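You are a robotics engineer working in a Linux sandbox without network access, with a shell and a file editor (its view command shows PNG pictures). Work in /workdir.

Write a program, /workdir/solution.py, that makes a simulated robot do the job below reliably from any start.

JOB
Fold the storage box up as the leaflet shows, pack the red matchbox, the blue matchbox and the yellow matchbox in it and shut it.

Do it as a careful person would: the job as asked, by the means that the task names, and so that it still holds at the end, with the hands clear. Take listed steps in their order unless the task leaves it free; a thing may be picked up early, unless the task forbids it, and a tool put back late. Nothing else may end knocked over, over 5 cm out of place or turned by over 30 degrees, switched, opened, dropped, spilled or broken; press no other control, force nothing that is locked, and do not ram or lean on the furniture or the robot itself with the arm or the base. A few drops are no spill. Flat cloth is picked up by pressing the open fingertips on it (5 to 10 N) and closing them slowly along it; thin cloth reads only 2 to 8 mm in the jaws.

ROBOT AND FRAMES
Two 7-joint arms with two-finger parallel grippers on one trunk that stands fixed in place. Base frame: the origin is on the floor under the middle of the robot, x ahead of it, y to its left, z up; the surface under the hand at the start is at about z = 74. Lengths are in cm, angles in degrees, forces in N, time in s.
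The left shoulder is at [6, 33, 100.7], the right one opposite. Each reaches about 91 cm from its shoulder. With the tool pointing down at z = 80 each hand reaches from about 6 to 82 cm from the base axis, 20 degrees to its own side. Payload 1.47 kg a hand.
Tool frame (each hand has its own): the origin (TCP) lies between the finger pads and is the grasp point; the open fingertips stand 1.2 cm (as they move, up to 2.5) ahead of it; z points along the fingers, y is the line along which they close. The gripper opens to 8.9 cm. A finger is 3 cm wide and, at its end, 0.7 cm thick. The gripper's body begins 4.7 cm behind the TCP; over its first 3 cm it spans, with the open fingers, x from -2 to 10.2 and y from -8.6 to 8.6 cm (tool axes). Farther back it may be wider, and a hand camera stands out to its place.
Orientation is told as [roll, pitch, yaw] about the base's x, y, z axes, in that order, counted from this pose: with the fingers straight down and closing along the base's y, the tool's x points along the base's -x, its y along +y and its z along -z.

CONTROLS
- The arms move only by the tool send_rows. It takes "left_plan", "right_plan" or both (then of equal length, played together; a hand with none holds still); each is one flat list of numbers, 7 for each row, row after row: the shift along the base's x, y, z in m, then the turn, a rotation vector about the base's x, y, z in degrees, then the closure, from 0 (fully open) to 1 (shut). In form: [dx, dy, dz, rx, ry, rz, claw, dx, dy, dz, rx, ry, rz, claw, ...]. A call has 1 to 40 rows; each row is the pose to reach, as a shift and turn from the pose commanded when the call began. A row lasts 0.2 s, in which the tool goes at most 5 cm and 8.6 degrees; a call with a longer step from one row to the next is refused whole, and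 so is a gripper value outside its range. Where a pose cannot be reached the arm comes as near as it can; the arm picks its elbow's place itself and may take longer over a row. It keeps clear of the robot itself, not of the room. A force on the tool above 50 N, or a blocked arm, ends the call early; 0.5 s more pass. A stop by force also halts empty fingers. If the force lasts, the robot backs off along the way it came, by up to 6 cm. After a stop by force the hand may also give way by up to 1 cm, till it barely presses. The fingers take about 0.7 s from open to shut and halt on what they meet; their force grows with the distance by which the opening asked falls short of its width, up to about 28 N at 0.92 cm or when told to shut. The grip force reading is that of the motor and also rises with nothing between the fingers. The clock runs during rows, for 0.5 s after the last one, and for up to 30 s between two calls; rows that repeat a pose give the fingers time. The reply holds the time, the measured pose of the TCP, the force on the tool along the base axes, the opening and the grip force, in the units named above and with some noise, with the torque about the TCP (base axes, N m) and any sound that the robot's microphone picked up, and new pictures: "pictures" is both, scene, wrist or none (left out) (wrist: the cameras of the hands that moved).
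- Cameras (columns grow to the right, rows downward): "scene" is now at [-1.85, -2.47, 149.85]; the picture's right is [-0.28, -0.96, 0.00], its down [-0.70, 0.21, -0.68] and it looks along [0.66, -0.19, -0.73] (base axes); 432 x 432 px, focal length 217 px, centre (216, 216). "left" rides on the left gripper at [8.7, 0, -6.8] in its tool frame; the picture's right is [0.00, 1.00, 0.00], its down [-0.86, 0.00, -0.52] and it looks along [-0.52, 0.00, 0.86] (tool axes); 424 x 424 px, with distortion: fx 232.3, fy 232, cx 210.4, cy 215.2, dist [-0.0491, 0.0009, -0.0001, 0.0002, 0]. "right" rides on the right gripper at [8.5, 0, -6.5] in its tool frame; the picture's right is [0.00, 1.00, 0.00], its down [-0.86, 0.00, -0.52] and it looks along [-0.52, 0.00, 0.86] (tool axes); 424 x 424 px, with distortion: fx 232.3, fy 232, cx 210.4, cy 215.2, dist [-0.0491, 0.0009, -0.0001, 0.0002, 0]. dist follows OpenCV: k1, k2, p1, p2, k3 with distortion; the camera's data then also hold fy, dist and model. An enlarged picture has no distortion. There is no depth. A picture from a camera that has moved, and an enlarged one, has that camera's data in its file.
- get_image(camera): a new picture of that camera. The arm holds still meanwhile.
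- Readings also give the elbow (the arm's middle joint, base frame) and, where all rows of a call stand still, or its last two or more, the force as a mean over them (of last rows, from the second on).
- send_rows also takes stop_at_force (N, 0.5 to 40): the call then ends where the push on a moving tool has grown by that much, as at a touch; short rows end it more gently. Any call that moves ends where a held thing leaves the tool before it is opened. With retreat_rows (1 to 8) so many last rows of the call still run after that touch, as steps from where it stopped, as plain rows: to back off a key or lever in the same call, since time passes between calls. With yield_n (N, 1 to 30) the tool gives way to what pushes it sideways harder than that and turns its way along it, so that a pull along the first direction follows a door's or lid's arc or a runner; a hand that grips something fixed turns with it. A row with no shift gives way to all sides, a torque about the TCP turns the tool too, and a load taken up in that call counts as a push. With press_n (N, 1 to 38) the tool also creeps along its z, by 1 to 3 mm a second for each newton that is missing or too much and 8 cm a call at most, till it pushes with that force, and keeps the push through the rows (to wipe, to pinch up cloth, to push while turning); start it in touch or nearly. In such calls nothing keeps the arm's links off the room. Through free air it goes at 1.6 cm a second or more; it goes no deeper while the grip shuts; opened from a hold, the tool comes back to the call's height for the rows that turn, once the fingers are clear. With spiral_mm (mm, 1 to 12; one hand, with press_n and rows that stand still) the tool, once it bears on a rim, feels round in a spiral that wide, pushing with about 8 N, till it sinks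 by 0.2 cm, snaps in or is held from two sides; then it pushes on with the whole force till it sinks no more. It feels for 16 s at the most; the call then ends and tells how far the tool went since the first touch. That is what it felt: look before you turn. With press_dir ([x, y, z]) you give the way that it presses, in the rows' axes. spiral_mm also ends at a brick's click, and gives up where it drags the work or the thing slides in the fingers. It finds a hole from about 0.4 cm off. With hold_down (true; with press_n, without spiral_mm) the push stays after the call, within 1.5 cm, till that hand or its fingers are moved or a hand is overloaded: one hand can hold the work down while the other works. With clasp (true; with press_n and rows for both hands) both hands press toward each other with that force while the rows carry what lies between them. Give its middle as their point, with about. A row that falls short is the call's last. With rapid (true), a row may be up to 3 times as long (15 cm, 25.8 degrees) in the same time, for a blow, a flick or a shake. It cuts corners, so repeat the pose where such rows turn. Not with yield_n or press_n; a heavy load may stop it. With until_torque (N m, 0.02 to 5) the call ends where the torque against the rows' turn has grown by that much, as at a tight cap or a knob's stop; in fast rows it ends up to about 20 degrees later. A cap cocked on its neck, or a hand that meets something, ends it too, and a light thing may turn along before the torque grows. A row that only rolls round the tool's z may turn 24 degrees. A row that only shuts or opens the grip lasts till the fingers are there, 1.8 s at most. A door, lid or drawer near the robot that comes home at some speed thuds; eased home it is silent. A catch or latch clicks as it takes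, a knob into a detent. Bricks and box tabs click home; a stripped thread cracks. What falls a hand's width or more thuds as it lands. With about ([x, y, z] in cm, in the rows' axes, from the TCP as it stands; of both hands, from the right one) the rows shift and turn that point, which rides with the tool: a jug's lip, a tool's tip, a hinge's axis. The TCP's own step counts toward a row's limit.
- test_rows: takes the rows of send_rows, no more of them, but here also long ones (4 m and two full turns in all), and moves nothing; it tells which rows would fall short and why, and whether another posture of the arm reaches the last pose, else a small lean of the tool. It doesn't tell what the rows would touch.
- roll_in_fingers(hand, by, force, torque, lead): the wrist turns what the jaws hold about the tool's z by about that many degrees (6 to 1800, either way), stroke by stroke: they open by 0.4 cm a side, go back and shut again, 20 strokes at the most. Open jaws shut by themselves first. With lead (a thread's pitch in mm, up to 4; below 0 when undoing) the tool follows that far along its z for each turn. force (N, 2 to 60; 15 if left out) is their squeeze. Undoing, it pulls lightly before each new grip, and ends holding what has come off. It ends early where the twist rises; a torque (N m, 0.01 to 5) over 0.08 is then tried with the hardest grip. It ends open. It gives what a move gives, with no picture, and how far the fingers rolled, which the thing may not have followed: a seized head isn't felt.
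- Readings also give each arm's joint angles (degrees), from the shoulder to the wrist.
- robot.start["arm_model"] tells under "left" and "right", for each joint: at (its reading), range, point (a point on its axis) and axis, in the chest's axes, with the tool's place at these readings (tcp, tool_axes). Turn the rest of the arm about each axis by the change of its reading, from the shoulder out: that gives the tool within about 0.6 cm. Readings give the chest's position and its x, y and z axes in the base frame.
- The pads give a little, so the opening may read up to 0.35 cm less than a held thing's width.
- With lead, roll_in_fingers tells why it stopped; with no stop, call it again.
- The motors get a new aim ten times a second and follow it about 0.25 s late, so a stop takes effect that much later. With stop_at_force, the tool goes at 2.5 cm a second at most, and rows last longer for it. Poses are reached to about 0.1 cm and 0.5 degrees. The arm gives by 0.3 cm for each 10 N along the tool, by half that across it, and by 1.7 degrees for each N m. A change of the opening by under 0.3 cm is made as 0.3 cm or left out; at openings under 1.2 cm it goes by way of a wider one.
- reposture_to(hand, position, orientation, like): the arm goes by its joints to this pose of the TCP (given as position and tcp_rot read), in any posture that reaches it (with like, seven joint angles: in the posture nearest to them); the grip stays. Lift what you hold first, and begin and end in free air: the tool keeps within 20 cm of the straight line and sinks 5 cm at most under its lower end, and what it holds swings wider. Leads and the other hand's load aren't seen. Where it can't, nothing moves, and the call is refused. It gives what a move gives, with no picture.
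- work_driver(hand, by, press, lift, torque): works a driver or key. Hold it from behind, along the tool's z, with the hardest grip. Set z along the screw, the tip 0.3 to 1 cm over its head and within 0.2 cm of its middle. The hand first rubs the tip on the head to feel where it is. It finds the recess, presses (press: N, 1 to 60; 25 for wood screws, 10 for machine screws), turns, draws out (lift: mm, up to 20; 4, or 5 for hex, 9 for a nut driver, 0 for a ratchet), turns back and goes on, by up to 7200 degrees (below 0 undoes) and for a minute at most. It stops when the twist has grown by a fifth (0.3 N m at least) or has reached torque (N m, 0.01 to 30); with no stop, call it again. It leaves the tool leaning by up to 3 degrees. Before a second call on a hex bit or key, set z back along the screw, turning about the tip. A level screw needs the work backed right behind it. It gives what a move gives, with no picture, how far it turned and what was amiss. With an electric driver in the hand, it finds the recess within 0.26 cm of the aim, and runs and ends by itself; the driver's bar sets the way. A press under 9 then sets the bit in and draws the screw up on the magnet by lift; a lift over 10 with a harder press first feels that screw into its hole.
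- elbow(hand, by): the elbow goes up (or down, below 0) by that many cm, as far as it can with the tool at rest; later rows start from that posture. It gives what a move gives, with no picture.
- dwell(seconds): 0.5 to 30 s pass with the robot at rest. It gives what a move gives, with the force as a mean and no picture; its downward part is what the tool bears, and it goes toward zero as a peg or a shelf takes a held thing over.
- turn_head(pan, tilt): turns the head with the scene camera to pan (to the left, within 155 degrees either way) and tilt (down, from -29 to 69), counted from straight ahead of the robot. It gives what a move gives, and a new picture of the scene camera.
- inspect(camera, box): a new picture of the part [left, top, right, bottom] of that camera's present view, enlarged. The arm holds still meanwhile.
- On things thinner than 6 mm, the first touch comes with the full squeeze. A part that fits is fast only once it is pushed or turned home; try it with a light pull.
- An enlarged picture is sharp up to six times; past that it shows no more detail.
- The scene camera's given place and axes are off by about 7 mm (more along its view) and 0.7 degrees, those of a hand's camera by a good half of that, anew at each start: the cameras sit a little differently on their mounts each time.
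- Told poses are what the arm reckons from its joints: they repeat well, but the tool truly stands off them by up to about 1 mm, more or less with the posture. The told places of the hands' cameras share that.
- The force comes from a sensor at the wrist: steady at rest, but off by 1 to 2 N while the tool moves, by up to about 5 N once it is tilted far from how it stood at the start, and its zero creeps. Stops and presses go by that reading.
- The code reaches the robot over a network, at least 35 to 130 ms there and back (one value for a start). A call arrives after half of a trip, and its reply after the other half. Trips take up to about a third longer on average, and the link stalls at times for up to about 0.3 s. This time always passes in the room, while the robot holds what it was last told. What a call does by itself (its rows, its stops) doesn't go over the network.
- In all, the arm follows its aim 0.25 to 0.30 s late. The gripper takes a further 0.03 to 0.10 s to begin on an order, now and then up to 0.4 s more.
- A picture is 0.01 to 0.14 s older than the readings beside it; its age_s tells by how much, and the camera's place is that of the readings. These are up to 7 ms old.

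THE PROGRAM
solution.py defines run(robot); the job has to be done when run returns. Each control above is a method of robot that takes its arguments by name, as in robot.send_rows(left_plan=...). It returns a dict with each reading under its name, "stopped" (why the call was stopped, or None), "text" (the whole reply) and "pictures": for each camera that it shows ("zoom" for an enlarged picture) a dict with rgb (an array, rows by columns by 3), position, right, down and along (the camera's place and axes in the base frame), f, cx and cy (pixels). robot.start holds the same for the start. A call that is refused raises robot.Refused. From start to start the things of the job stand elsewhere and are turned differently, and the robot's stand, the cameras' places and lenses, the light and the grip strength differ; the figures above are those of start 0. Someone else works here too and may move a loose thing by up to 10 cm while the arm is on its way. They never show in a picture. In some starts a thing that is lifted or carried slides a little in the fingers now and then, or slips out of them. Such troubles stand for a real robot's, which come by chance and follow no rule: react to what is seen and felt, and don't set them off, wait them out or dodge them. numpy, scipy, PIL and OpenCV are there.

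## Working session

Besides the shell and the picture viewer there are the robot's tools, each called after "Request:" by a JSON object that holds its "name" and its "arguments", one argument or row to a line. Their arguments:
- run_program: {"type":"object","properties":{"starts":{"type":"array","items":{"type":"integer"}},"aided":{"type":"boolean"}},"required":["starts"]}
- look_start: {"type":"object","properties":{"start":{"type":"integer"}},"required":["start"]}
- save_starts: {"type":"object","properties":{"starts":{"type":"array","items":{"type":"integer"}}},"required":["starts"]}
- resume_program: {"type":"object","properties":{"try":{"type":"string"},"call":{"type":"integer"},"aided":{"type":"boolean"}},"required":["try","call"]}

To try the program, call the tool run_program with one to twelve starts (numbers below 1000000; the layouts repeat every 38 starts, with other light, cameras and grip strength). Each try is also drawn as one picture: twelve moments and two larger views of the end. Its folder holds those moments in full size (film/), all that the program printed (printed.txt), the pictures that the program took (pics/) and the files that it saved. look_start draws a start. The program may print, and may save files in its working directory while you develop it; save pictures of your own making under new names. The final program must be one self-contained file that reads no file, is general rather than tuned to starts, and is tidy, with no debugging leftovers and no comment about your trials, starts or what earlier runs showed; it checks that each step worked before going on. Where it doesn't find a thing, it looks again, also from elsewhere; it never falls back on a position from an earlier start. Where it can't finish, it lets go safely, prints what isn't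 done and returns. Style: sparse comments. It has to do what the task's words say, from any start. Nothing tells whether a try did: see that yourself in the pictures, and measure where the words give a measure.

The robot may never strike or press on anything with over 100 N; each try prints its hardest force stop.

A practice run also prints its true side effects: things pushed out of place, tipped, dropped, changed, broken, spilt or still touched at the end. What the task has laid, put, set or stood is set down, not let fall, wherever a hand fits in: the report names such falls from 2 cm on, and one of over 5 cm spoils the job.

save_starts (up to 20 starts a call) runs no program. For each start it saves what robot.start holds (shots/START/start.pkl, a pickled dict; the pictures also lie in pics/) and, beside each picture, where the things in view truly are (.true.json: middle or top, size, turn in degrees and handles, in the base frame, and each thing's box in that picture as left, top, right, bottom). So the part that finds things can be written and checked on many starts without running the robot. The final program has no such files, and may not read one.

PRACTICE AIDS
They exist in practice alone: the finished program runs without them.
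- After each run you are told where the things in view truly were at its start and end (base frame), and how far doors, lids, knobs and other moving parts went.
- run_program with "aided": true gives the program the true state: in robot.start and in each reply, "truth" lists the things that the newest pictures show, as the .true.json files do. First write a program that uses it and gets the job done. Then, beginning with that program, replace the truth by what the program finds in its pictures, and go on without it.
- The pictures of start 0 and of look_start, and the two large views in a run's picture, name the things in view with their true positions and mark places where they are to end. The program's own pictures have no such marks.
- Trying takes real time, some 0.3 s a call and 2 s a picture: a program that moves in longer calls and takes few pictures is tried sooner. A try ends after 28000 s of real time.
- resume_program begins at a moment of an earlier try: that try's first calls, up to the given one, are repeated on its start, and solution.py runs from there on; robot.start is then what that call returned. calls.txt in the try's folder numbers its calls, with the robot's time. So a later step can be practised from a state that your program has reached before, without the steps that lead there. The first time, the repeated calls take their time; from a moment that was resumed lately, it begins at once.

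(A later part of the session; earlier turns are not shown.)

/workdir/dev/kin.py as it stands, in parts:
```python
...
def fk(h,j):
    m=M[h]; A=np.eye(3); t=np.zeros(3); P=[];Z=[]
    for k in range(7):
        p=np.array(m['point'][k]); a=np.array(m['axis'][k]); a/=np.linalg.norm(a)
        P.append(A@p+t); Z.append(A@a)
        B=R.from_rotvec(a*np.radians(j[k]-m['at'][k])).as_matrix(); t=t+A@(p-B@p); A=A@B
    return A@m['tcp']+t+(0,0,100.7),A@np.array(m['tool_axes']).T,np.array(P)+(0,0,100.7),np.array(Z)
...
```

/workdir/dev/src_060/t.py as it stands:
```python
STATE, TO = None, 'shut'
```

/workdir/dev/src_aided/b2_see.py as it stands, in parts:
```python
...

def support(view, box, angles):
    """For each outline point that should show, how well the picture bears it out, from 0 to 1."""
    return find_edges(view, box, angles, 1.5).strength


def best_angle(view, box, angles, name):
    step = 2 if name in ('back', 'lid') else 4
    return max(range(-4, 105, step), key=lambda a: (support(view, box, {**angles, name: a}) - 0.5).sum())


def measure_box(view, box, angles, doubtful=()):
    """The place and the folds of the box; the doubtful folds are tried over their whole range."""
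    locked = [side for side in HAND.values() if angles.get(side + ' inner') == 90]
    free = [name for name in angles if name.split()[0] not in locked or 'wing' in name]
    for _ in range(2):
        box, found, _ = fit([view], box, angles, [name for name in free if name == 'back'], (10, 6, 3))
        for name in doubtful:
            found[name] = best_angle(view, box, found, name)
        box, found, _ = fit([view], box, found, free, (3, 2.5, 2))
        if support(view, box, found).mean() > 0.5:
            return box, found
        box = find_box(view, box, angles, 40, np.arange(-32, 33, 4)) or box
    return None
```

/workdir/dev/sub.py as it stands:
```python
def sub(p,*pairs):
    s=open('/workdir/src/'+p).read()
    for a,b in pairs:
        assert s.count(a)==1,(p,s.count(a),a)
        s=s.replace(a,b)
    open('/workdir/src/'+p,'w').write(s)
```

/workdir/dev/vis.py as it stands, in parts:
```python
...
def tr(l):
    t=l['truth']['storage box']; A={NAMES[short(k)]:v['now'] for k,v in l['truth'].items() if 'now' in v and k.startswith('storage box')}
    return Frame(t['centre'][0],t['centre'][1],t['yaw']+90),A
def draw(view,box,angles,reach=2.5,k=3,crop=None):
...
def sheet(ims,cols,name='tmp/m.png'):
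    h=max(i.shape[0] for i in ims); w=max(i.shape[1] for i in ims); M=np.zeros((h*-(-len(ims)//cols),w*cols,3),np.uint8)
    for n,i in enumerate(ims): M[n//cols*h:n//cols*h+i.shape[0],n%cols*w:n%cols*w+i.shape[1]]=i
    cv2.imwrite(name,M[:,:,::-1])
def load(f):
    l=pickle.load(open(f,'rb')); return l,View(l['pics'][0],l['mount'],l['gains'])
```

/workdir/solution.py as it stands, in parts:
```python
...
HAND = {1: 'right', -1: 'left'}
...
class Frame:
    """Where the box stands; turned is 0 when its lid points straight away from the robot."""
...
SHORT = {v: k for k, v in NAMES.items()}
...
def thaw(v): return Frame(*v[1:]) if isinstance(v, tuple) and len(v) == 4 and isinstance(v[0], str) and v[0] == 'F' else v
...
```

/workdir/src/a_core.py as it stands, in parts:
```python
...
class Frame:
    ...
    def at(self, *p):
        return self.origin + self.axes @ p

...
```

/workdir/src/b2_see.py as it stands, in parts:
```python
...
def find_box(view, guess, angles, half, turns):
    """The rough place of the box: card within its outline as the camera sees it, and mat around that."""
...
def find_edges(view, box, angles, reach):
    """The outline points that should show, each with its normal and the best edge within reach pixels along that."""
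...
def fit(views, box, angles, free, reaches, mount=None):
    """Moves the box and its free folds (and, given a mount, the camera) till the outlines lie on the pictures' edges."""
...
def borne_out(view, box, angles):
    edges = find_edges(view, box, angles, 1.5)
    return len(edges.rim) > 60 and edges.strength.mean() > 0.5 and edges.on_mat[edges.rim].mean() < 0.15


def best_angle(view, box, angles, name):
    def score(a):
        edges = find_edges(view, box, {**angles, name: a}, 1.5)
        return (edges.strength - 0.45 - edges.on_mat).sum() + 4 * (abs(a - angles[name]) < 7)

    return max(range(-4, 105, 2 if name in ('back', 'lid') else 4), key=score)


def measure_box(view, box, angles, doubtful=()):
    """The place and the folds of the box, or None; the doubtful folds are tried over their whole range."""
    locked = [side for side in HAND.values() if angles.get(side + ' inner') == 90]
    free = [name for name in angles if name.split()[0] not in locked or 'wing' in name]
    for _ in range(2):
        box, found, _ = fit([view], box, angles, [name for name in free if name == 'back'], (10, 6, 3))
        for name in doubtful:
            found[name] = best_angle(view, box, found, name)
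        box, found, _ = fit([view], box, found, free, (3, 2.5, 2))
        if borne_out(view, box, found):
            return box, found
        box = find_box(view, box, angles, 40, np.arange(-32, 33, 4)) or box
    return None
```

```bash
cd /workdir; cat dev/vis.py; grep '^@.* box ' runs/070_start28/trace.txt | cut -c1-110 | tail -22 | head -14;  grep '^@.* box ' runs/070_start23/trace.txt | cut -c1-110 | grep -v wingL | tail -14; ls runs/070_start23/look_* runs/070_start28/look_* | tr '\n' ' ' | sed 's#runs/070_start##g; s/look_//g; s/.pkl//g'; ls dev
```

```text
import sys; sys.path.insert(0,'.'); sys.path.insert(0,'dev')
import pickle,time,glob
from solution import *
def tr(l):
    t=l['truth']['storage box']; A={NAMES[short(k)]:v['now'] for k,v in l['truth'].items() if 'now' in v and k.startswith('storage box')}
    return Frame(t['centre'][0],t['centre'][1],t['yaw']+90),A
def draw(view,box,angles,reach=2.5,k=3,crop=None):
    im=cv2.resize(np.uint8(np.clip(view.rgb*1.4,0,255)),None,fx=k,fy=k,interpolation=cv2.INTER_CUBIC)
    e=find_edges(view,box,angles,reach); P=e.pixels-e.shift[:,None]*e.normals
    for p,q,r,s in zip(P,e.pixels,e.rim,e.strength):
        a,b=[tuple(int(v) for v in (z+.5)*k) for z in (p,q)]
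        if s>.3: cv2.line(im,a,b,(255,255,255),1)
        cv2.circle(im,a,1,((0,255,0) if r else (0,255,255)) if s>.5 else (255,0,0),-1)
    lo=np.maximum(P.min(0)-12,0)*k; hi=(P.max(0)+12)*k
    return im[int(lo[1]):int(hi[1]),int(lo[0]):int(hi[0])]
def sheet(ims,cols,name='tmp/m.png'):
    h=max(i.shape[0] for i in ims); w=max(i.shape[1] for i in ims); M=np.zeros((h*-(-len(ims)//cols),w*cols,3),np.uint8)
    for n,i in enumerate(ims): M[n//cols*h:n//cols*h+i.shape[0],n%cols*w:n%cols*w+i.shape[1]]=i
    cv2.imwrite(name,M[:,:,::-1])
def load(f):
    l=pickle.load(open(f,'rb')); return l,View(l['pics'][0],l['mount'],l['gains'])
@ 181 beL box [ 44.4 -29.4] 12 err [-0.  -0.1] -0 FW=88/86 BW=84/82 LBE=87/86
@ 207 beR box [ 44.3 -29.5] 12 err [-0.1 -0.1] -0 FW=88/86 BW=84/82 LBE=86/86 RBE=88/85
@ 229 feL box [ 44.2 -29.5] 12 err [-0.  -0.1] -0 FW=89/86 BW=82/81 LBE=86/86 RBE=88/? LFE=85/86
@ 248 feR box [ 44.3 -29.6] 11 err [-0.  -0.1] -1 FW=88/86 BW=81/79 LBE=86/86 RBE=88/85 LFE=87/86 RFE=92/90
@ 267 outR box [ 44.4 -29.4] 11 err [-0.1  0.1] -0 FW=87/86 BW=78/77 LBE=88/86 RBE=87/85 LFE=88/86 RFE=90/90 R
@ 291 outL box [ 44.4 -29.7] 11 err [-0.1 -0.1] 0 FW=86/86 BW=78/76 LBE=87/86 RBE=89/85 LFE=88/86 RFE=92/90 RO
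@ 332 inL box [ 44.6 -29.6] 11 err [-0. -0.] -0 FW=87/87 BW=77/89 LBE=90/90 RBE=91/? LFE=90/89 RFE=93/90 ROW=5
@ 364 inR box [ 44.5 -29.6] 11 err [-0.1  0.1] 0 FW=90/? BW=73/89 LBE=90/90 RBE=90/90 LFE=90/90 RFE=90/90 ROW=
@ 386 pack1 box [ 44.5 -29.5] 11 err [-0.1 -0.1] 0 FW=92/90 BW=70/89 LBE=90/90 RBE=90/90 LFE=90/90 RFE=90/90 R
@ 408 pack2 box [ 44.6 -29.6] 11 err [ 0. -0.] 0 FW=92/90 BW=67/89 LBE=90/90 RBE=90/90 LFE=90/90 RFE=90/90 ROW
@ 430 pack3 box [ 44.6 -29.4] 11 err [-0.   0.2] -0 FW=92/90 BW=67/89 LBE=90/90 RBE=90/90 LFE=90/90 RFE=90/90 
@ 448 wingR box [ 44.6 -29.5] 11 err [-0.   0.1] 0 FW=92/? BW=69/89 LBE=90/90 RBE=90/90 LFE=90/90 RFE=90/90 RO
@ 461 tuck box [ 44.7 -30.6] 14 err [0.7 0.4] -5 FW=91/? BW=62/91 LBE=90/90 RBE=90/90 LFE=90/90 RFE=90/90 ROW=
@ 474 tuck box [ 44.6 -30.2] 10 err [-0.   0.1] -0 FW=92/? BW=67/91 LBE=90/90 RBE=90/90 LFE=90/90 RFE=90/90 RO
@ 198 back box [ 49.1 -27.6] 10 err [-0.2 -0.1] 0 FW=87/84 BW=84/82
@ 222 beL box [ 49.  -27.7] 10 err [-0.  -0.1] -0 FW=87/84 BW=85/82 LBE=83/84
@ 248 beR box [ 48.7 -27.7] 11 err [-0.3 -0.1] 1 FW=87/84 BW=83/82 LBE=84/84 RBE=88/?
@ 270 feL box [ 48.6 -27.7] 11 err [-0.1 -0.1] -0 FW=87/85 BW=82/80 LBE=83/84 RBE=87/? LFE=87/87
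@ 289 feR box [ 48.5 -27.7] 10 err [-0.1 -0.1] 0 FW=86/85 BW=81/79 LBE=84/84 RBE=87/? LFE=87/87 RFE=88/86
@ 308 outR box [ 48.4 -27.8] 10 err [-0.  -0.1] -0 FW=87/85 BW=79/77 LBE=84/84 RBE=87/? LFE=87/87 RFE=89/86 RO
@ 332 outL box [ 48.2 -28. ] 10 err [-0.2 -0.2] -0 FW=87/85 BW=77/76 LBE=83/84 RBE=87/83 LFE=88/87 RFE=89/85 R
@ 371 inL box [ 48.5 -27.9] 9 err [-0.  0.] -1 FW=88/87 BW=81/88 LBE=90/90 RBE=89/85 LFE=90/89 RFE=88/85 ROW=4
@ 404 inR box [ 48.4 -28. ] 9 err [-0. -0.] 0 FW=89/? BW=79/89 LBE=90/90 RBE=90/90 LFE=90/90 RFE=90/90 ROW=90/
@ 426 pack1 box [ 48.4 -28. ] 9 err [-0.  -0.1] 0 FW=90/? BW=80/89 LBE=90/90 RBE=90/? LFE=90/90 RFE=90/90 ROW=
@ 451 pack2 box [ 48.4 -28.1] 10 err [-0.  0.] 1 FW=91/? BW=80/89 LBE=90/90 RBE=90/90 LFE=90/90 RFE=90/90 ROW=
@ 476 pack3 box [ 48.4 -28.1] 10 err [-0.  0.] 1 FW=91/? BW=81/89 LBE=90/90 RBE=90/90 LFE=90/90 RFE=90/90 ROW=
@ 494 wingR box [ 48.3 -28.2] 10 err [-0.  -0.1] 1 FW=91/? BW=80/89 LBE=90/90 RBE=90/90 LFE=90/90 RFE=90/90 RO
@ 512 tuck box [ 44.5 -28.9] 11 err [-3.7 -0.8] 1 FW=90/90 BW=76/90 LBE=90/90 RBE=90/? LFE=90/90 RFE=90/90 ROW
23/004 23/014 23/016 23/020 23/030 23/035 23/045 23/047 23/055 23/057 23/066 23/071 23/081 23/083 23/092 23/095 23/105 23/107 23/116 23/124 23/145 23/158 23/198 23/222 23/248 23/270 23/289 23/308 23/332 23/371 23/404 23/411 23/426 23/433 23/451 23/458 23/476 23/494 23/510 23/512 23/524 23/536 23/548 23/559 23/564 23/576 23/588 23/600 23/613 28/004 28/006 28/008 28/013 28/023 28/028 28/038 28/040 28/048 28/050 28/059 28/062 28/072 28/074 28/083 28/104 28/117 28/157 28/181 28/207 28/229 28/248 28/267 28/291 28/332 28/364 28/371 28/386 28/393 28/408 28/415 28/430 28/448 28/461 28/474 28/487 28/500 28/505 28/518 28/531 28/544 28/557 28/570 cal1.py
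clear.py
clear2.py
clr.py
dry.py
dry2.py
dry3.py
e1.py
e10.py
e11.py
e12.py
e13.py
e14.py
e15.py
e16.py
e17.py
e18.py
e19.py
e2.py
e20.py
e21.py
e22.py
e23.py
e24.py
e25.py
e3.py
e4.py
e5.py
e6.py
e7.py
e8.py
e9.py
final_069.py
inner.py
jr.py
kin.py
lay.py
lib.py
lib_old.py
mb.py
rect.py
sim.py
src_060
src_aided
steps.py
sub.py
touch.py
vis.py
```

```bash
cd /workdir; for r in $(ls runs | cut -d_ -f1 | sort -u | tail -14); do echo $r $(ls -d runs/${r}_* | wc -l) $(cat runs/${r}_*/trace.txt 2>/dev/null | grep -c '^@.* box .* err') $(cat runs/${r}_*/trace.txt 2>/dev/null | grep -c '^@.* shut box .* err'); done; cat > dev/late.py <<'E'
import sys,re; sys.path.insert(0,'dev')
rows=[]
import glob
for run in sorted(glob.glob('runs/06[0-9]_*')+glob.glob('runs/07[0-9]_*')):
    try: L=open(run+'/trace.txt').read().split('\n')
    except: continue
    out=[]
    for l in L:
        m=re.match(r'@ (\d+) (\w+) box .*err \[\s*(\S+)\s+(\S+)\s*\] (\S+) (.*)',l)
        if m and m[2] in ('inR','tuck','wingL','shut'):
            b=re.search(r'BW=(\S+)',m[6]); t=re.search(r' L=(\S+)',m[6]); f=re.search(r'TF=(\S+)',m[6])
            out.append('%s %s %s'%(m[2],b[1],f[1] if f else ''))
    if out: print(run[5:],' | '.join(out[:4]))
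E
python dev/late.py | tail -42
```

```text
057 12 141 3
058 1 0 0
059 10 173 6
060 12 256 9
061 1 0 0
062 1 0 0
063 1 0 0
064 1 0 0
065 1 0 0
066 1 0 0
067 3 0 0
068 12 276 12
069 10 0 0
070 3 76 0
060_start1 inR 91/89  | tuck 91/90 60/62 | wingL 89/89 60/62 | shut 91/91 88/?
060_start10 inR 91/89  | tuck 91/90 59/60 | wingL 89/89 59/60 | shut 91/91 88/?
060_start12 inR 91/89  | tuck 90/90 60/61 | wingL 89/89 60/61 | shut 91/91 88/88
060_start13 inR 91/89  | tuck 91/90 59/62 | wingL 89/89 58/61 | shut 91/91 88/?
060_start14 inR 91/89  | tuck 91/90 59/61 | wingL 89/89 59/61 | shut 91/91 88/?
060_start15 inR 76/88  | inR 74/89  | tuck 80/90 -5/61 | tuck 80/90 24/63
060_start18 inR 91/89  | tuck 90/89  | tuck 91/90 59/62 | wingL 89/89 58/61
060_start19 inR 91/88 
060_start3 inR 91/90  | tuck 91/90 59/61 | wingL 89/89 58/61 | shut 91/91 88/?
060_start6 inR 91/89  | tuck 91/90 56/60 | wingL 89/89 56/60 | shut 91/91 88/?
068_start0 inR 91/89  | tuck 91/90 61/62 | wingL 89/89 59/61 | shut 89/89 89/61
068_start11 inR 92/89  | tuck 91/90 59/62 | wingL 90/89 59/61 | shut 91/91 88/88
068_start16 inR 91/89  | tuck 90/90 61/61 | wingL 89/89 58/61 | shut 91/91 88/88
068_start17 inR 91/89  | tuck 90/89  | tuck 90/90 60/62 | wingL 89/89 59/62
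068_start19 inR 91/89 
068_start2 inR 91/89  | tuck 91/90 61/62 | wingL 89/89 59/61 | shut 91/91 88/88
068_start3 inR 91/89  | tuck 90/89  | tuck 91/90 59/62 | wingL 89/89 59/60
068_start4 inR 91/?  | tuck 91/? 59/62 | wingL 89/? 58/62 | shut 91/91 88/?
068_start5 inR 91/89  | tuck 91/90 61/62 | wingL 89/89 61/62 | shut 91/90 88/88
068_start7 inR 91/89  | tuck 90/90 60/61 | wingL 89/89 59/61 | shut 91/91 88/88
068_start8 inR 91/89  | tuck 91/90 60/61 | wingL 91/89 60/61 | wingL 90/89 58/60
068_start9 inR 91/89  | tuck 91/90 60/62 | wingL 89/89 59/61 | shut 91/91 88/88
070_start23 inR 79/89  | tuck 76/90 78/62 | wingL 76/? 77/62 | wingL 77/? 76/62
070_start28 inR 73/89  | tuck 62/91 16/0 | tuck 67/91 16/0 | tuck 63/91 7/0
```

```bash
cd /workdir; cat > dev/ed.py <<'E'
import sys; sys.path.insert(0,'dev')
from sub import sub
sub('b2_see.py',('''    free = [name for name in angles if name.split()[0] not in locked or 'wing' in name]
    for _ in range(2):
        box, found, _ = fit([view], box, angles, [name for name in free if name == 'back'], (10, 6, 3))
        for name in doubtful:
''','''    free = [name for name in angles if name.split()[0] not in locked or 'wing' in name]
    if locked:  # a locked side holds the front and the back upright
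        angles = {'lid': 0, **angles, 'front': 89, 'back': 90}
        free = [name for name in {*free, 'lid'} - {'front', 'back'}]
    tall = [name for name in ('back', 'lid') if name in free]
    for _ in range(2):
        box, found, _ = fit([view], box, angles, tall, (10, 6, 3))
        for name in doubtful:
'''))
E
python dev/ed.py; ./mk.sh src/y_aid.py src/t.py; cat > dev/chain.py <<'E'
import sys,re; sys.path.insert(0,'dev')
from vis import *
import solution as S
LATE=('inL','inR','pack1','pack2','pack3','wingR','tuck','wingL','shut')
def quality(v,b,a):
    e=find_edges(v,b,a,1.5); return e.strength.mean(), e.on_mat[e.rim].mean()
for run in sys.argv[1:]:
    ns=[(int(m[1]),m[2]) for m in re.finditer(r'@ (\d+) (\w+) box .* err',open(run+'/trace.txt').read())]
    if '070_start23' in run: ns=[(510,t) if n==512 else (n,t) for n,t in ns if n<=512]
    ang=None; out=[]; worst=0
    for n,tag in ns:
        if tag not in LATE: continue
        try: l,v=load(run+'/look_%03d.pkl'%n)
        except FileNotFoundError: continue
        if 'gains' not in l or 'known' not in l: continue
        T,A=tr(l); known=dict(l['known'])
        if ang:
            for k in ('lid','right wing','left wing','tuck'):
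                if k in ang and not (tag=='shut' and k=='tuck'): known[k]=ang[k]
        exp=l['expected'] or {}
        r=measure_box(v,thaw(l['box']),{**known,**exp},exp)
        if r is None: out.append('%s:%d NONE'%(tag,n)); continue
        b,ang=r; e=norm(b.origin-T.origin); q=quality(v,b,ang)
        bad=[ '%s %.0f/%.0f'%(SHORT[k],ang[k],A[k]) for k in ('lid','tuck','right wing','left wing') if k in ang and k in A and abs(ang[k]-A[k])>(3 if k=='lid' else 6)]
        if e>.35 or abs(b.turned-T.turned)>1.6 or bad or q[0]<.58: out.append('%s:%d e%.1f %.0f %s q%.2f/%.2f'%(tag,n,e,b.turned-T.turned,bad,*q))
    print(run[5:],len(ns),' | '.join(out),flush=True)
E
(time python dev/chain.py runs/060_* runs/070_start2[38]) > tmp/c1.txt 2>&1 & (python dev/chain.py runs/068_* > tmp/c2.txt 2>&1); wait; cat tmp/c1.txt tmp/c2.txt
```

```text
060_start1 23 shut:608 e0.2 1 ['L 95/92'] q0.83/0.00
060_start10 24 shut:555 e0.3 -0 ['L 95/92'] q0.86/0.02
060_start12 25 
060_start13 26 shut:617 e0.0 0 ['L 96/92'] q0.88/0.02
060_start14 24 
060_start15 27 shut:580 e0.1 1 ['L 95/92'] q0.87/0.02
060_start16 15 inL:352 NONE
060_start17 1 
060_start18 26 shut:569 e0.1 1 ['L 95/92'] q0.90/0.02
060_start19 18 inR:451 NONE
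060_start3 24 
060_start6 23 shut:540 e0.3 1 ['L 96/92'] q0.82/0.01
070_start23 21 
070_start28 29 tuck:461 e0.5 -3 ['TF 96/0'] q0.65/0.10 | tuck:474 e0.1 0 ['TF 96/0'] q0.77/0.00 | tuck:487 e0.2 -2 [] q0.73/0.11 | tuck:500 e0.2 -2 [] q0.71/0.11 | tuck:531 e0.3 -3 [] q0.69/0.13 | tuck:570 e0.3 -2 [] q0.70/0.12

real	0m12.233s
user	0m11.703s
sys	0m0.156s
068_start0 24 shut:536 e0.2 0 ['TF 88/61'] q0.80/0.00 | shut:567 e0.1 0 ['L 96/92'] q0.89/0.01
068_start11 24 shut:556 e0.2 -0 ['L 95/92'] q0.87/0.02
068_start16 24 shut:583 e0.1 1 ['L 95/92'] q0.90/0.02
068_start17 23 wingL:503 e0.4 1 [] q0.77/0.01 | shut:533 e0.2 0 ['L 96/92'] q0.82/0.01
068_start19 18 
068_start2 23 shut:541 e0.1 -0 ['L 95/92'] q0.87/0.01
068_start3 24 
068_start4 23 shut:564 e0.1 -0 ['L 95/92'] q0.88/0.02
068_start5 23 shut:553 e0.0 1 ['L 95/92'] q0.84/0.01
068_start7 23 shut:546 e0.1 -1 ['L 95/92'] q0.86/0.01
068_start8 24 shut:542 e0.2 0 ['L 95/92'] q0.87/0.02
068_start9 23 shut:535 e0.1 0 ['L 95/92'] q0.83/0.02
```

```bash
cd /workdir; grep -h '^@.* shut box' runs/068_*/trace.txt | grep -o ' L=.*' | tr '\n' ' '; cat > dev/e26.py <<'E'
import sys,re; sys.path.insert(0,'dev')
from vis import *
ims=[]
for f in ('070_start28/look_461','070_start28/look_474','070_start28/look_487','070_start23/look_510'):
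    l,v=load('runs/%s.pkl'%f); T,A=tr(l); exp=l['expected'] or {}
    b,a=measure_box(v,thaw(l['box']),{**l['known'],**exp},exp)
    print(f,thaw(l['box']).turned,b.turned,T.turned,{k:round(a[k]) for k in ('lid','tuck')},A.get('lid'),A.get('tuck'))
    print([ (t,round((lambda e:(e.strength-.45-e.on_mat).sum())(find_edges(v,b,{**a,'tuck':t},1.5)))) for t in range(-4,105,8)])
    ims.append(draw(v,b,a))
sheet(ims,2)
E
python dev/e26.py
```

```text
 L=94/92  L=93/92  L=90/92  L=89/92  L=91/92  L=93/92  L=93/92  L=93/92  L=93/92  L=94/92  L=91/92 070_start28/look_461 11.182233166195951 16.25914038354387 19.0 {'lid': 3, 'tuck': 7} 1.4 0.4
[(-4, 20), (4, 34), (12, 36), (20, 27), (28, 17), (36, 5), (44, 2), (52, 7), (60, 7), (68, 10), (76, 19), (84, 24), (92, 25), (100, 4)]
070_start28/look_474 9.920299433972843 10.281534910877012 10.0 {'lid': 1, 'tuck': 8} 1.0 0.4
[(-4, 125), (4, 135), (12, 147), (20, 137), (28, 125), (36, 115), (44, 116), (52, 115), (60, 114), (68, 111), (76, 113), (84, 115), (92, 119), (100, 125)]
070_start28/look_487 9.874128217291826 14.444184938779228 16.0 {'lid': 0, 'tuck': 14} 1.5 0.4
[(-4, 74), (4, 77), (12, 107), (20, 92), (28, 85), (36, 86), (44, 72), (52, 71), (60, 71), (68, 73), (76, 72), (84, 76), (92, 79), (100, 81)]
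070_start23/look_510 9.638760554446064 9.912409855883155 10.0 {'lid': 2, 'tuck': 60} 0.2 61.8
[(-4, 97), (4, 97), (12, 93), (20, 85), (28, 86), (36, 120), (44, 136), (52, 145), (60, 168), (68, 146), (76, 141), (84, 151), (92, 145), (100, 143)]
```

View /workdir/tmp/m.png

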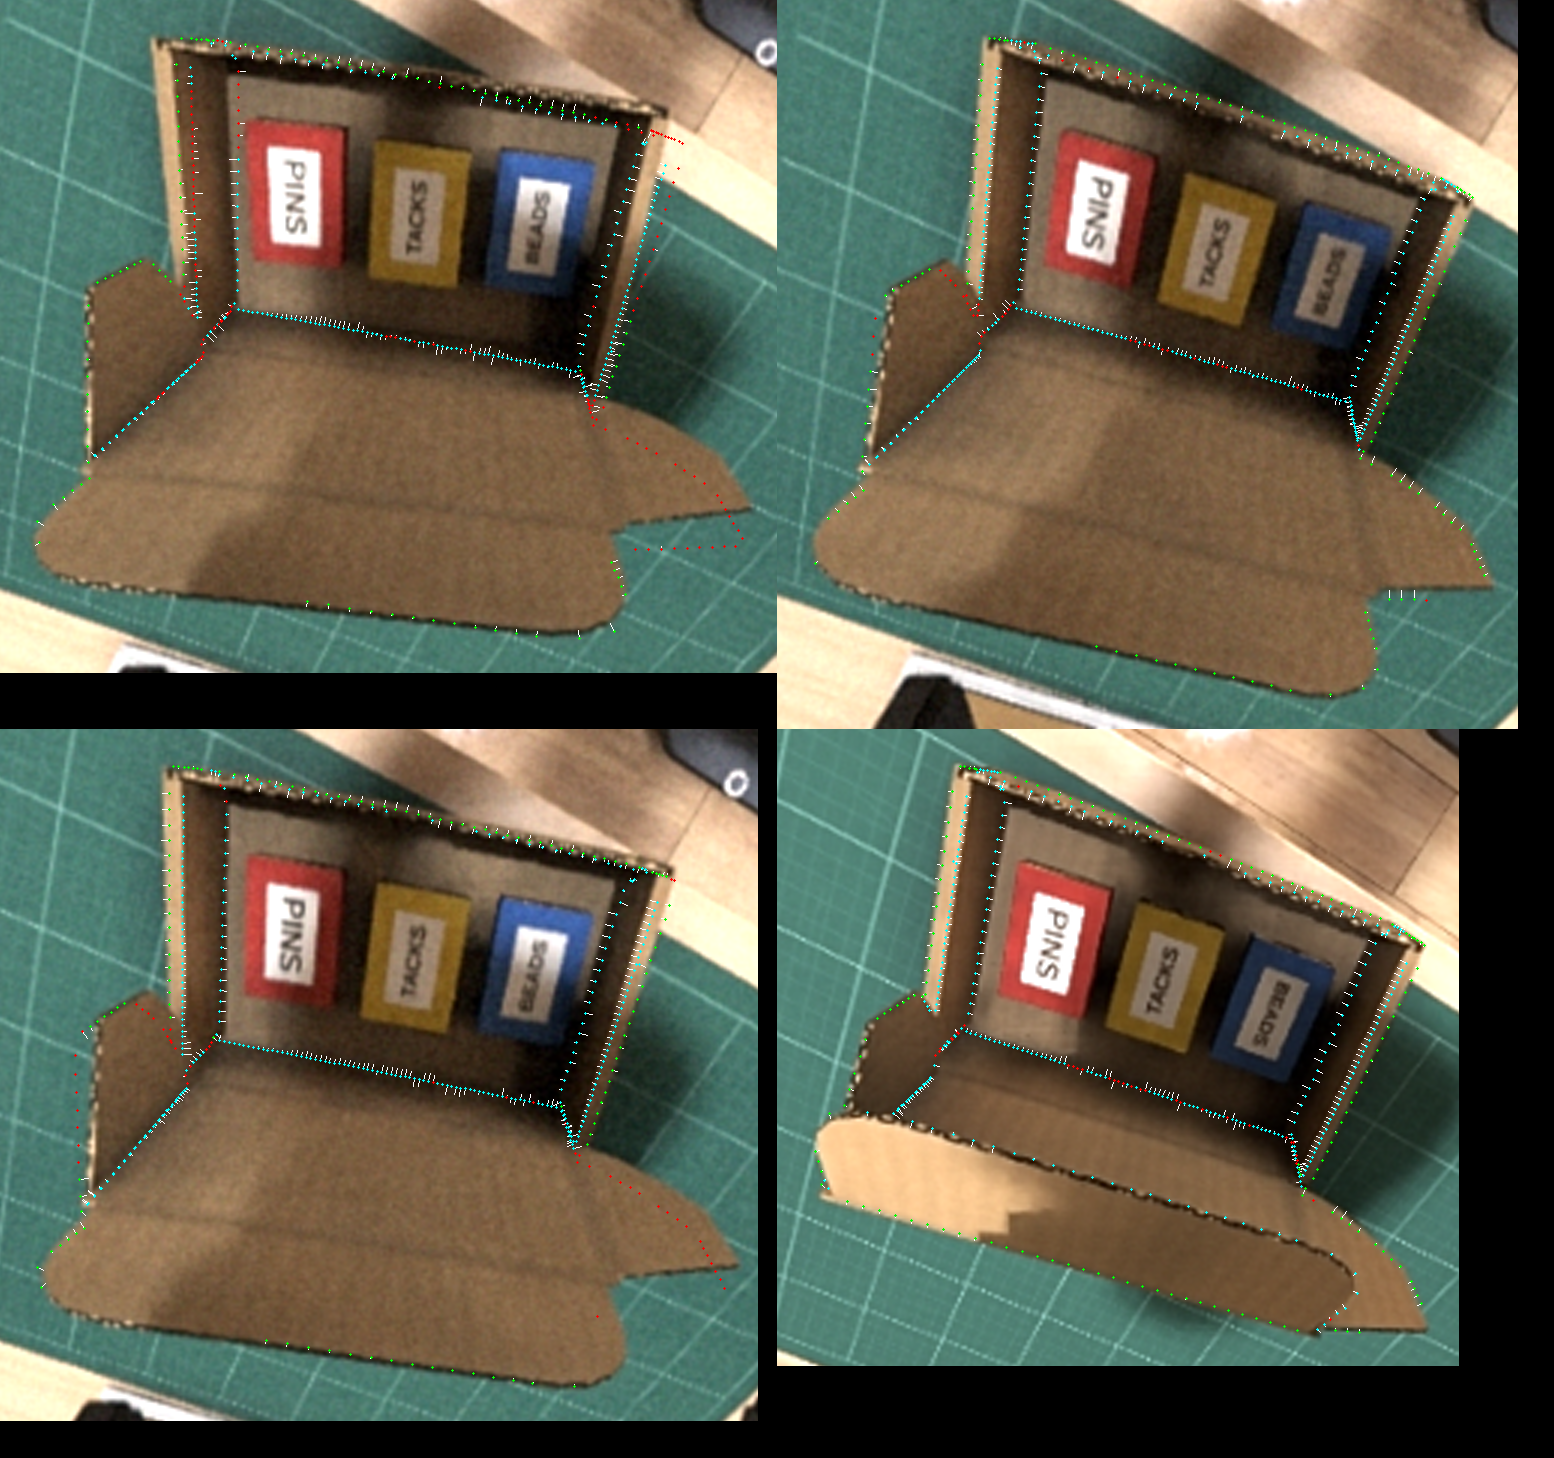

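```bash
cd /workdir; cat > dev/ed.py <<'E'
import sys; sys.path.insert(0,'dev')
from sub import sub
s=open('src/b2_see.py').read()
i=s.index('def best_angle')
open('src/b2_see.py','w').write(s[:i]+'''def support(view, box, angles):
    edges = find_edges(view, box, angles, 1.5)
    return (edges.strength - 0.45 - edges.on_mat).sum()


def best_angle(view, box, angles, name):
    return max(range(-4, 105, 2 if name in ('back', 'lid') else 4),
               key=lambda a: support(view, box, {**angles, name: a}) + 4 * (abs(a - angles[name]) < 7))


def measure_box(view, box, angles, doubtful=()):
    """The place and the folds of the box, or None; the doubtful folds are tried over their whole range."""
    locked = [side for side in HAND.values() if angles.get(side + ' inner') == 90]
    free = [name for name in angles if name.split()[0] not in locked or 'wing' in name]
    if locked:  # a locked side holds the front and the back upright
        angles = {'lid': 0, **angles, 'front': 89, 'back': 90}
        free = sorted({*free, 'lid'} - {'front', 'back'})

    def refined(guess):
        guess, found, _ = fit([view], guess, angles, [name for name in free if name in ('back', 'lid')], (10, 6, 3))
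        for name in doubtful:
            found[name] = best_angle(view, guess, found, name)
        return fit([view], guess, found, free, (3, 2.5, 2))[:2]

    guesses = [Frame(*box.origin[:2], box.turned + a) for a in (0, -6, 6)] + [find_box(view, box, angles, 40, np.arange(-32, 33, 4))]
    fits = [refined(guess) for guess in guesses if guess]
    best = max(fits, key=lambda found: support(view, *found) + 10 * (found is fits[0]))
    return best if borne_out(view, *best) else None
''')
E
python dev/ed.py; ./mk.sh src/y_aid.py src/t.py; cat > dev/chain.py <<'E'
import sys,re; sys.path.insert(0,'dev')
from vis import *
import solution as S
cv2.setNumThreads(1)
LATE=('inL','inR','pack1','pack2','pack3','wingR','tuck','wingL','shut')
def quality(v,b,a):
    e=find_edges(v,b,a,1.5); return e.strength.mean(), e.on_mat[e.rim].mean()
rng=np.random.default_rng(0); PERT=float(sys.argv[1]); tot=0; nbad=0
for run in sys.argv[2:]:
    ns=[(int(m[1]),m[2]) for m in re.finditer(r'@ (\d+) (\w+) box .* err',open(run+'/trace.txt').read())]
    if '070_start23' in run: ns=[(510,t) if n==512 else (n,t) for n,t in ns if n<=512]
    ang=None; out=[]; worst=0
    for n,tag in ns:
        try: l,v=load(run+'/look_%03d.pkl'%n)
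        except FileNotFoundError: continue
        if 'gains' not in l or 'known' not in l: continue
        T,A=tr(l); known=dict(l['known'])
        if ang and tag in LATE:
            for k in ('lid','right wing','left wing','tuck'):
                if k in ang and not (tag=='shut' and k=='tuck'): known[k]=ang[k]
        exp=l['expected'] or {}
        p=thaw(l['box']); p=Frame(*(p.origin[:2]+PERT*rng.uniform(-1,1,2)),p.turned+3*PERT*rng.uniform(-1,1))
        r=measure_box(v,p,{**known,**exp},exp); tot+=1
        if r is None: out.append('%s:%d NONE'%(tag,n)); continue
        b,ang=r; e=norm(b.origin-T.origin); q=quality(v,b,ang)
        bad=[ '%s %.0f/%.0f'%(SHORT[k],ang[k],A[k]) for k in {'back','lid','tuck','right wing','left wing',*exp} if k in ang and k in A and abs(ang[k]-A[k])>(4.6 if k in('lid','back') else 9)]
        if e>.5 or abs(b.turned-T.turned)>1.8 or bad or q[0]<.56: nbad+=1; out.append('%s:%d e%.1f %.0f %s q%.2f/%.2f'%(tag,n,e,b.turned-T.turned,' '.join(bad),*q))
    if out: print(run[5:],len(ns),' | '.join(out),flush=True)
print('total',tot,'bad',nbad)
E
export OMP_NUM_THREADS=1 OPENBLAS_NUM_THREADS=1; (time python dev/chain.py 0 runs/060_* runs/070_start2[38]) > tmp/c1.txt 2>&1 & (python dev/chain.py 0 runs/068_* > tmp/c2.txt 2>&1); wait; cat tmp/c1.txt tmp/c2.txt
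```

```text
060_start13 26 back:202 e0.5 0  q0.73/0.00
060_start16 15 inL:352 NONE
060_start19 18 inR:451 NONE
060_start6 23 shut:540 e0.3 1 L 96/92 q0.82/0.01
070_start28 29 tuck:461 e0.2 -1 TF 11/0 q0.74/0.07 | tuck:487 e0.6 1 L 8/2 q0.74/0.01 | tuck:531 e0.8 0 TF 24/0 L 9/2 q0.69/0.01 | tuck:544 e0.4 1 L 6/2 q0.77/0.01 | tuck:570 e0.4 1 L 6/2 q0.78/0.01
total 305 bad 7

real	2m14.667s
user	2m12.288s
sys	0m1.164s
068_start0 24 shut:536 e0.2 0 TF 88/61 q0.80/0.00
total 276 bad 1
```

```bash
cd /workdir; export OMP_NUM_THREADS=1 OPENBLAS_NUM_THREADS=1; (python dev/chain.py 2 runs/068_*) > tmp/c1.txt 2>&1 & (python dev/chain.py 7 runs/068_* > tmp/c2.txt 2>&1); wait; cat tmp/c1.txt tmp/c2.txt
```

```text
068_start0 24 shut:536 e0.2 0 TF 88/61 q0.80/0.00
068_start11 24 wingR:484 e0.7 1  q0.76/0.02
068_start16 24 pack2:471 NONE | wingL:553 NONE
068_start17 23 tuck:464 e0.7 3  q0.64/0.05
068_start2 23 wingR:469 e0.7 0  q0.76/0.00 | wingL:511 e2.8 0 L 13/-1 q0.56/0.08
068_start3 24 wingL:514 e1.1 -0 L 4/-1 q0.67/0.00
068_start5 23 pack2:441 e0.9 -2  q0.70/0.07 | wingL:523 e2.8 0 L 12/-1 q0.57/0.07
068_start7 23 pack3:459 NONE | wingR:477 NONE
068_start9 23 pack3:443 NONE | tuck:477 e0.8 1 L 5/0 q0.76/0.00 | wingL:500 e2.8 1 L 13/-1 q0.55/0.07
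total 276 bad 10
068_start0 24 pack2:421 NONE | pack3:440 NONE | shut:536 NONE
068_start11 24 feL:252 NONE | outL:308 e0.7 1 BW 81/75 q0.64/0.13 | outL:332 e0.6 -0 LOW 7/46 q0.58/0.07 | inL:372 NONE | inR:400 e0.5 4 L -8/1 q0.64/0.14 | pack2:444 NONE | pack3:466 e0.7 -0  q0.75/0.01 | wingR:484 NONE | wingL:523 NONE | shut:556 NONE
068_start16 24 inR:424 NONE | pack1:446 e0.5 -0  q0.72/0.09 | pack2:471 NONE | pack3:496 NONE | tuck:530 NONE | wingL:553 NONE
068_start17 23 back:159 e0.2 -1 BW 86/81 q0.65/0.08 | feR:247 NONE | inL:329 NONE | inR:358 NONE | pack1:380 NONE | pack3:433 NONE | wingR:451 NONE | tuck:464 NONE | tuck:480 NONE | wingL:503 NONE
068_start19 18 outL:283 e0.1 -1 LOW 21/45 q0.70/0.07 | inR:354 NONE | pack1:376 NONE | pack2:398 NONE | pack3:426 NONE
068_start2 23 inL:351 e0.3 -1 L -5/1 q0.71/0.13 | inR:382 NONE | pack2:429 NONE | pack3:451 NONE | wingR:469 NONE | tuck:485 NONE | wingL:511 NONE | shut:541 NONE
068_start3 24 pack1:400 NONE | pack2:422 NONE | tuck:491 NONE | wingL:514 NONE
068_start4 23 beL:233 e0.7 -2 BW 88/82 q0.63/0.14 | feR:297 NONE | outL:337 NONE | inL:376 NONE | inR:408 NONE | pack2:452 NONE | wingR:495 NONE | tuck:511 NONE | wingL:534 NONE
068_start5 23 back:191 NONE | inR:397 NONE | pack1:419 NONE | pack2:441 NONE | pack3:466 NONE | wingR:484 NONE | tuck:500 NONE | wingL:523 NONE
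068_start7 23 outR:288 NONE | inL:348 NONE | pack1:404 e0.5 -0  q0.73/0.01 | pack2:437 e0.8 -2  q0.68/0.06 | pack3:459 NONE | wingR:477 e2.8 -0 L 9/-2 q0.52/0.14 | tuck:493 NONE | wingL:516 NONE
068_start8 24 outR:286 NONE | outL:307 NONE | pack1:398 NONE | wingR:460 NONE | tuck:476 NONE | wingL:512 NONE
068_start9 23 inR:374 NONE | pack1:396 e0.6 0  q0.77/0.01 | pack2:421 NONE | pack3:443 e0.5 1  q0.75/0.01 | wingR:461 NONE | tuck:477 NONE | wingL:500 NONE
total 276 bad 14
```

```bash
cd /workdir; cat > dev/ed.py <<'E'
import sys; sys.path.insert(0,'dev')
from sub import sub
s=open('src/b2_see.py').read()
i=s.index('    guesses = [Frame(*box.origin[:2], box.turned + a) for a in (0, -6, 6)]')
open('src/b2_see.py','w').write(s[:i]+'''    best = refined(box)
    for _ in range(5):
        box = best[0]
        guesses = [Frame(*box.at(x, y, 0)[:2], box.turned + a) for x, y, a in np.r_[np.diag((3, 3, 7)), -np.diag((3, 3, 7)), [(0, 0, 0)]]]
        guesses.append(find_box(view, box, angles, 40, np.arange(-32, 33, 4)))
        rival = max((refined(guess) for guess in guesses if guess), key=lambda found: support(view, *found))
        if support(view, *rival) < support(view, *best) + 8:
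            break
        best = rival
    return best if borne_out(view, *best) else None
''')
E
python dev/ed.py; ./mk.sh src/y_aid.py src/t.py; export OMP_NUM_THREADS=1 OPENBLAS_NUM_THREADS=1; (time python dev/chain.py 2.5 runs/068_*) > tmp/c1.txt 2>&1 & (python dev/chain.py 7 runs/068_start{0,11,16,17,19,2,3,4} > tmp/c2.txt 2>&1); wait; cat tmp/c1.txt tmp/c2.txt
```

```text
068_start0 24 shut:536 e0.2 0 TF 88/61 q0.80/0.00
068_start11 24 beR:233 e0.7 -1  q0.72/0.08 | outR:295 e0.4 -0 BW 81/76 q0.74/0.05 | wingR:484 e0.7 1  q0.76/0.01
total 276 bad 4

real	6m16.739s
user	6m12.833s
sys	0m1.591s
068_start0 24 back:171 NONE | wingR:482 NONE | shut:536 NONE
068_start16 24 tuck:530 NONE | wingL:553 NONE
068_start17 23 beR:209 NONE | outL:290 NONE | wingR:451 NONE | wingL:503 NONE
068_start2 23 pack3:451 NONE | wingL:511 NONE
068_start3 24 pack2:422 NONE | tuck:491 NONE
068_start4 23 inL:376 NONE
total 183 bad 0
```

```bash
cd /workdir; export OMP_NUM_THREADS=1 OPENBLAS_NUM_THREADS=1; cp solution.py tmp/sol_chain.py; (python dev/chain.py 0 runs/068_* runs/070_start2[38] runs/060_* > tmp/c1.txt 2>&1 &) ; cat dev/clr.py | head -40; cat > dev/e27.py <<'E'
import sys,pickle,re; sys.path.insert(0,'dev')
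import numpy as np
from kin import fk
np.set_printoptions(precision=1,suppress=True,linewidth=200)
for run in '068_start3 068_start8 060_start14 060_start15 068_start0 068_start11 068_start19 060_start6 070_start25'.split():
    J=pickle.load(open('runs/%s/joints.pkl'%run,'rb')); T=open('runs/%s/trace.txt'%run).read()
    print(run,re.findall(r'@ \d+ front box (\[.*?\])',T)[-2:], re.findall(r'!! (\d+) front',T)[:3])
    R=None
    for n,tag,h,j,el,tip,ax in J:
        if tag!='front': continue
        if h=='right': R=fk('right',j)[2]
        elif R is not None and ax[0,2]>.3:
            P=fk('left',j)[2]; w=tip-26.9*ax[:,2]
            print('  ',n,'tip',tip,'wrist',w,'J',np.array(j),'right elbow',R[3],'dist to shoulder %.1f'%np.linalg.norm(w-(6,-33,100.7)))
            if run=='070_start25' and n>101: break
E
python dev/e27.py
```

```text
import sys; sys.path.insert(0,'dev'); sys.path.insert(0,'.')
import pickle,numpy as np, solution as S, clear
from types import SimpleNamespace
run=sys.argv[1]; L=pickle.load(open(f'runs/{run}/poses.pkl','rb'))
import glob
states=sorted((int(f.split('_')[-1][:-4]),pickle.load(open(f,'rb'))['box']) for f in glob.glob(f'runs/{run}/state_*.pkl'))
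P=[]
for n,tag,h,q in L:
    if h=='left' and tag not in('survey','park','front','move'):
        b=S.thaw([b for k,b in states if k<n][-1]); r=S.turn(0,0,-b.turned)
        P.append((tag,r@(q[:3]-b.origin),(r@(*q[3:5],0))[:2],q[5]-b.turned,q[6]))
P=P[::2]
def ev(x,y,t,edge,sh):
    r=S.turn(0,0,t); best=(99,)
    for tag,p,l,yaw,w in P:
        q=np.r_[r@p+(x,y,74),(r@(*l,0))[:2],yaw+t,w]
        if q[1]<-16+sh-8: continue
        best=min(best,(*clear.clearance(q,edge,sh),tag))
    return '%.1f %s %s'%best
for edge,sh in ((22,0),(27,0),(27,5),(32,0),(37,0),(42,0),(47,0),(47,5)):
    j=S.Job.__new__(S.Job); j.mat=SimpleNamespace(edge=edge,left=sh-4.7); w=j.work_place()
    print(edge,sh,w.origin[:2].round(1),'%.0f'%w.turned,[ev(*w.origin[:2]+(0,dy),w.turned+dt,edge,sh) for dy,dt in((0,0),(0,-4),(1.5,0))])
068_start3 ['[ 33.8 -16.8]', '[ 34.3 -16.7]'] []
   110 tip [ 24.7 -11.1  88.7] wrist [ 12.4 -11.  112.7] J [-23.8 -17.6  98.2 130.5 -13.6  40.6 175.3] right elbow [ 10.1 -19.3 126.8] dist to shoulder 25.8
   111 tip [ 27.1 -11.2  74.1] wrist [ 14.8 -11.1  98. ] J [-48.1 -43.5 124.7 131.5  22.9  19.4 154.2] right elbow [ 10.1 -19.3 126.8] dist to shoulder 23.8
068_start8 ['[ 33.4 -14.6]', '[ 33.7 -14.5]'] []
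   111 tip [24.4 -9.  88.8] wrist [ 12.2  -8.8 112.8] J [-10.9 -16.7  85.4 135.  -14.5  39.8 175.4] right elbow [ 11.3 -31.8 130. ] dist to shoulder 27.7
   112 tip [26.8 -9.  74.2] wrist [14.6 -8.9 98.2] J [-46.3 -40.5 123.6 136.3  20.9  16.9 155.1] right elbow [ 11.3 -31.8 130. ] dist to shoulder 25.7
060_start14 ['[ 33.5 -15.4]', '[ 33.9 -15.2]'] []
   110 tip [24.4 -9.9 88.8] wrist [ 12.4  -9.8 112.9] J [-16.7 -17.2  91.1 132.9 -13.   40.5 175.6] right elbow [ 11.7 -32.8 129.9] dist to shoulder 26.9
   111 tip [26.8 -9.9 74.1] wrist [14.7 -9.8 98.1] J [-47.  -41.7 124.2 134.3  22.7  18.1 154.8] right elbow [ 11.7 -32.8 129.9] dist to shoulder 24.9
060_start15 ['[ 30.1 -20.4]', '[ 30.4 -20.3]'] []
   94 tip [ 21.3 -14.8  88.9] wrist [  9.1 -14.7 112.8] J [-29.  -24.4 106.8 123.4  -4.6  44.2 172.6] right elbow [  8.3 -32.2 130.4] dist to shoulder 22.2
   95 tip [ 23.5 -14.8  74.2] wrist [ 11.4 -14.8  98.2] J [-50.9 -41.5 129.7 125.4   9.4  24.1 167.8] right elbow [  8.3 -32.2 130.4] dist to shoulder 19.1
068_start0 ['[ 43.7 -20.8]', '[ 44.1 -20.7]'] []
   108 tip [ 34.7 -15.3  88.9] wrist [ 22.5 -15.3 112.8] J [ 95.2  17.1 -30.2 115.  -24.6  41.8 174.8] right elbow [ 18.4 -38.4 127.2] dist to shoulder 27.0
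   109 tip [ 37.  -15.3  74.2] wrist [ 24.8 -15.4  98.2] J [100.   41.1 -38.2 115.8  -4.   20.8 165.5] right elbow [ 18.4 -38.4 127.2] dist to shoulder 25.9
068_start11 ['[ 43.4 -14.7]', '[ 43.8 -14.6]'] []
   112 tip [34.2 -9.2 88.8] wrist [ 22.1  -9.3 112.8] J [-36.1 -35.6  96.3 128.5  19.2  36.2 141.1] right elbow [ 17.  -19.6 124.9] dist to shoulder 31.1
   113 tip [36.6 -9.2 74.2] wrist [24.5 -9.3 98.2] J [-63.1 -45.1 127.5 127.6  30.8  16.3 137.3] right elbow [ 17.  -19.6 124.9] dist to shoulder 30.2
068_start19 ['[ 43.2 -20.2]', '[ 43.4 -20. ]'] []
   84 tip [ 34.1 -14.7  88.9] wrist [ 21.9 -14.5 112.8] J [ 97.5  15.6 -32.1 117.1 -25.6  41.2 175.1] right elbow [ 18.1 -38.8 127.3] dist to shoulder 27.2
   85 tip [ 36.5 -14.7  74.2] wrist [ 24.2 -14.6  98.1] J [102.   40.6 -39.6 118.2  -3.2  19.2 164.5] right elbow [ 18.1 -38.8 127.3] dist to shoulder 26.1
060_start6 ['[ 43.3 -15.3]', '[ 43.7 -15.3]'] []
   107 tip [34.3 -9.8 88.8] wrist [ 22.1  -9.9 112.7] J [-36.8 -40.   96.3 126.8  25.2  37.8 137.4] right elbow [ 16.8 -16.6 123.1] dist to shoulder 30.6
   108 tip [36.6 -9.8 74.1] wrist [24.4 -9.9 98.1] J [-60.7 -48.4 125.6 125.8  37.2  18.5 133.4] right elbow [ 16.8 -16.6 123.1] dist to shoulder 29.6
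070_start25 ['[ 33.3 -25.6]', '[ 33.4 -25.6]'] ['101', '102', '103']
   101 tip [ 24.3 -19.2  88.8] wrist [ 12.3 -18.7 112.9] J [-38.9 -37.8 109.7 113.1  13.8  45.5 158.1] right elbow [ 11.4 -34.  130. ] dist to shoulder 19.8
   102 tip [ 24.4 -19.2  88.5] wrist [ 12.4 -18.7 112.6] J [-39.3 -38.1 110.  113.2  14.1  45.1 157.9] right elbow [ 11.4 -34.  130. ] dist to shoulder 19.7
```

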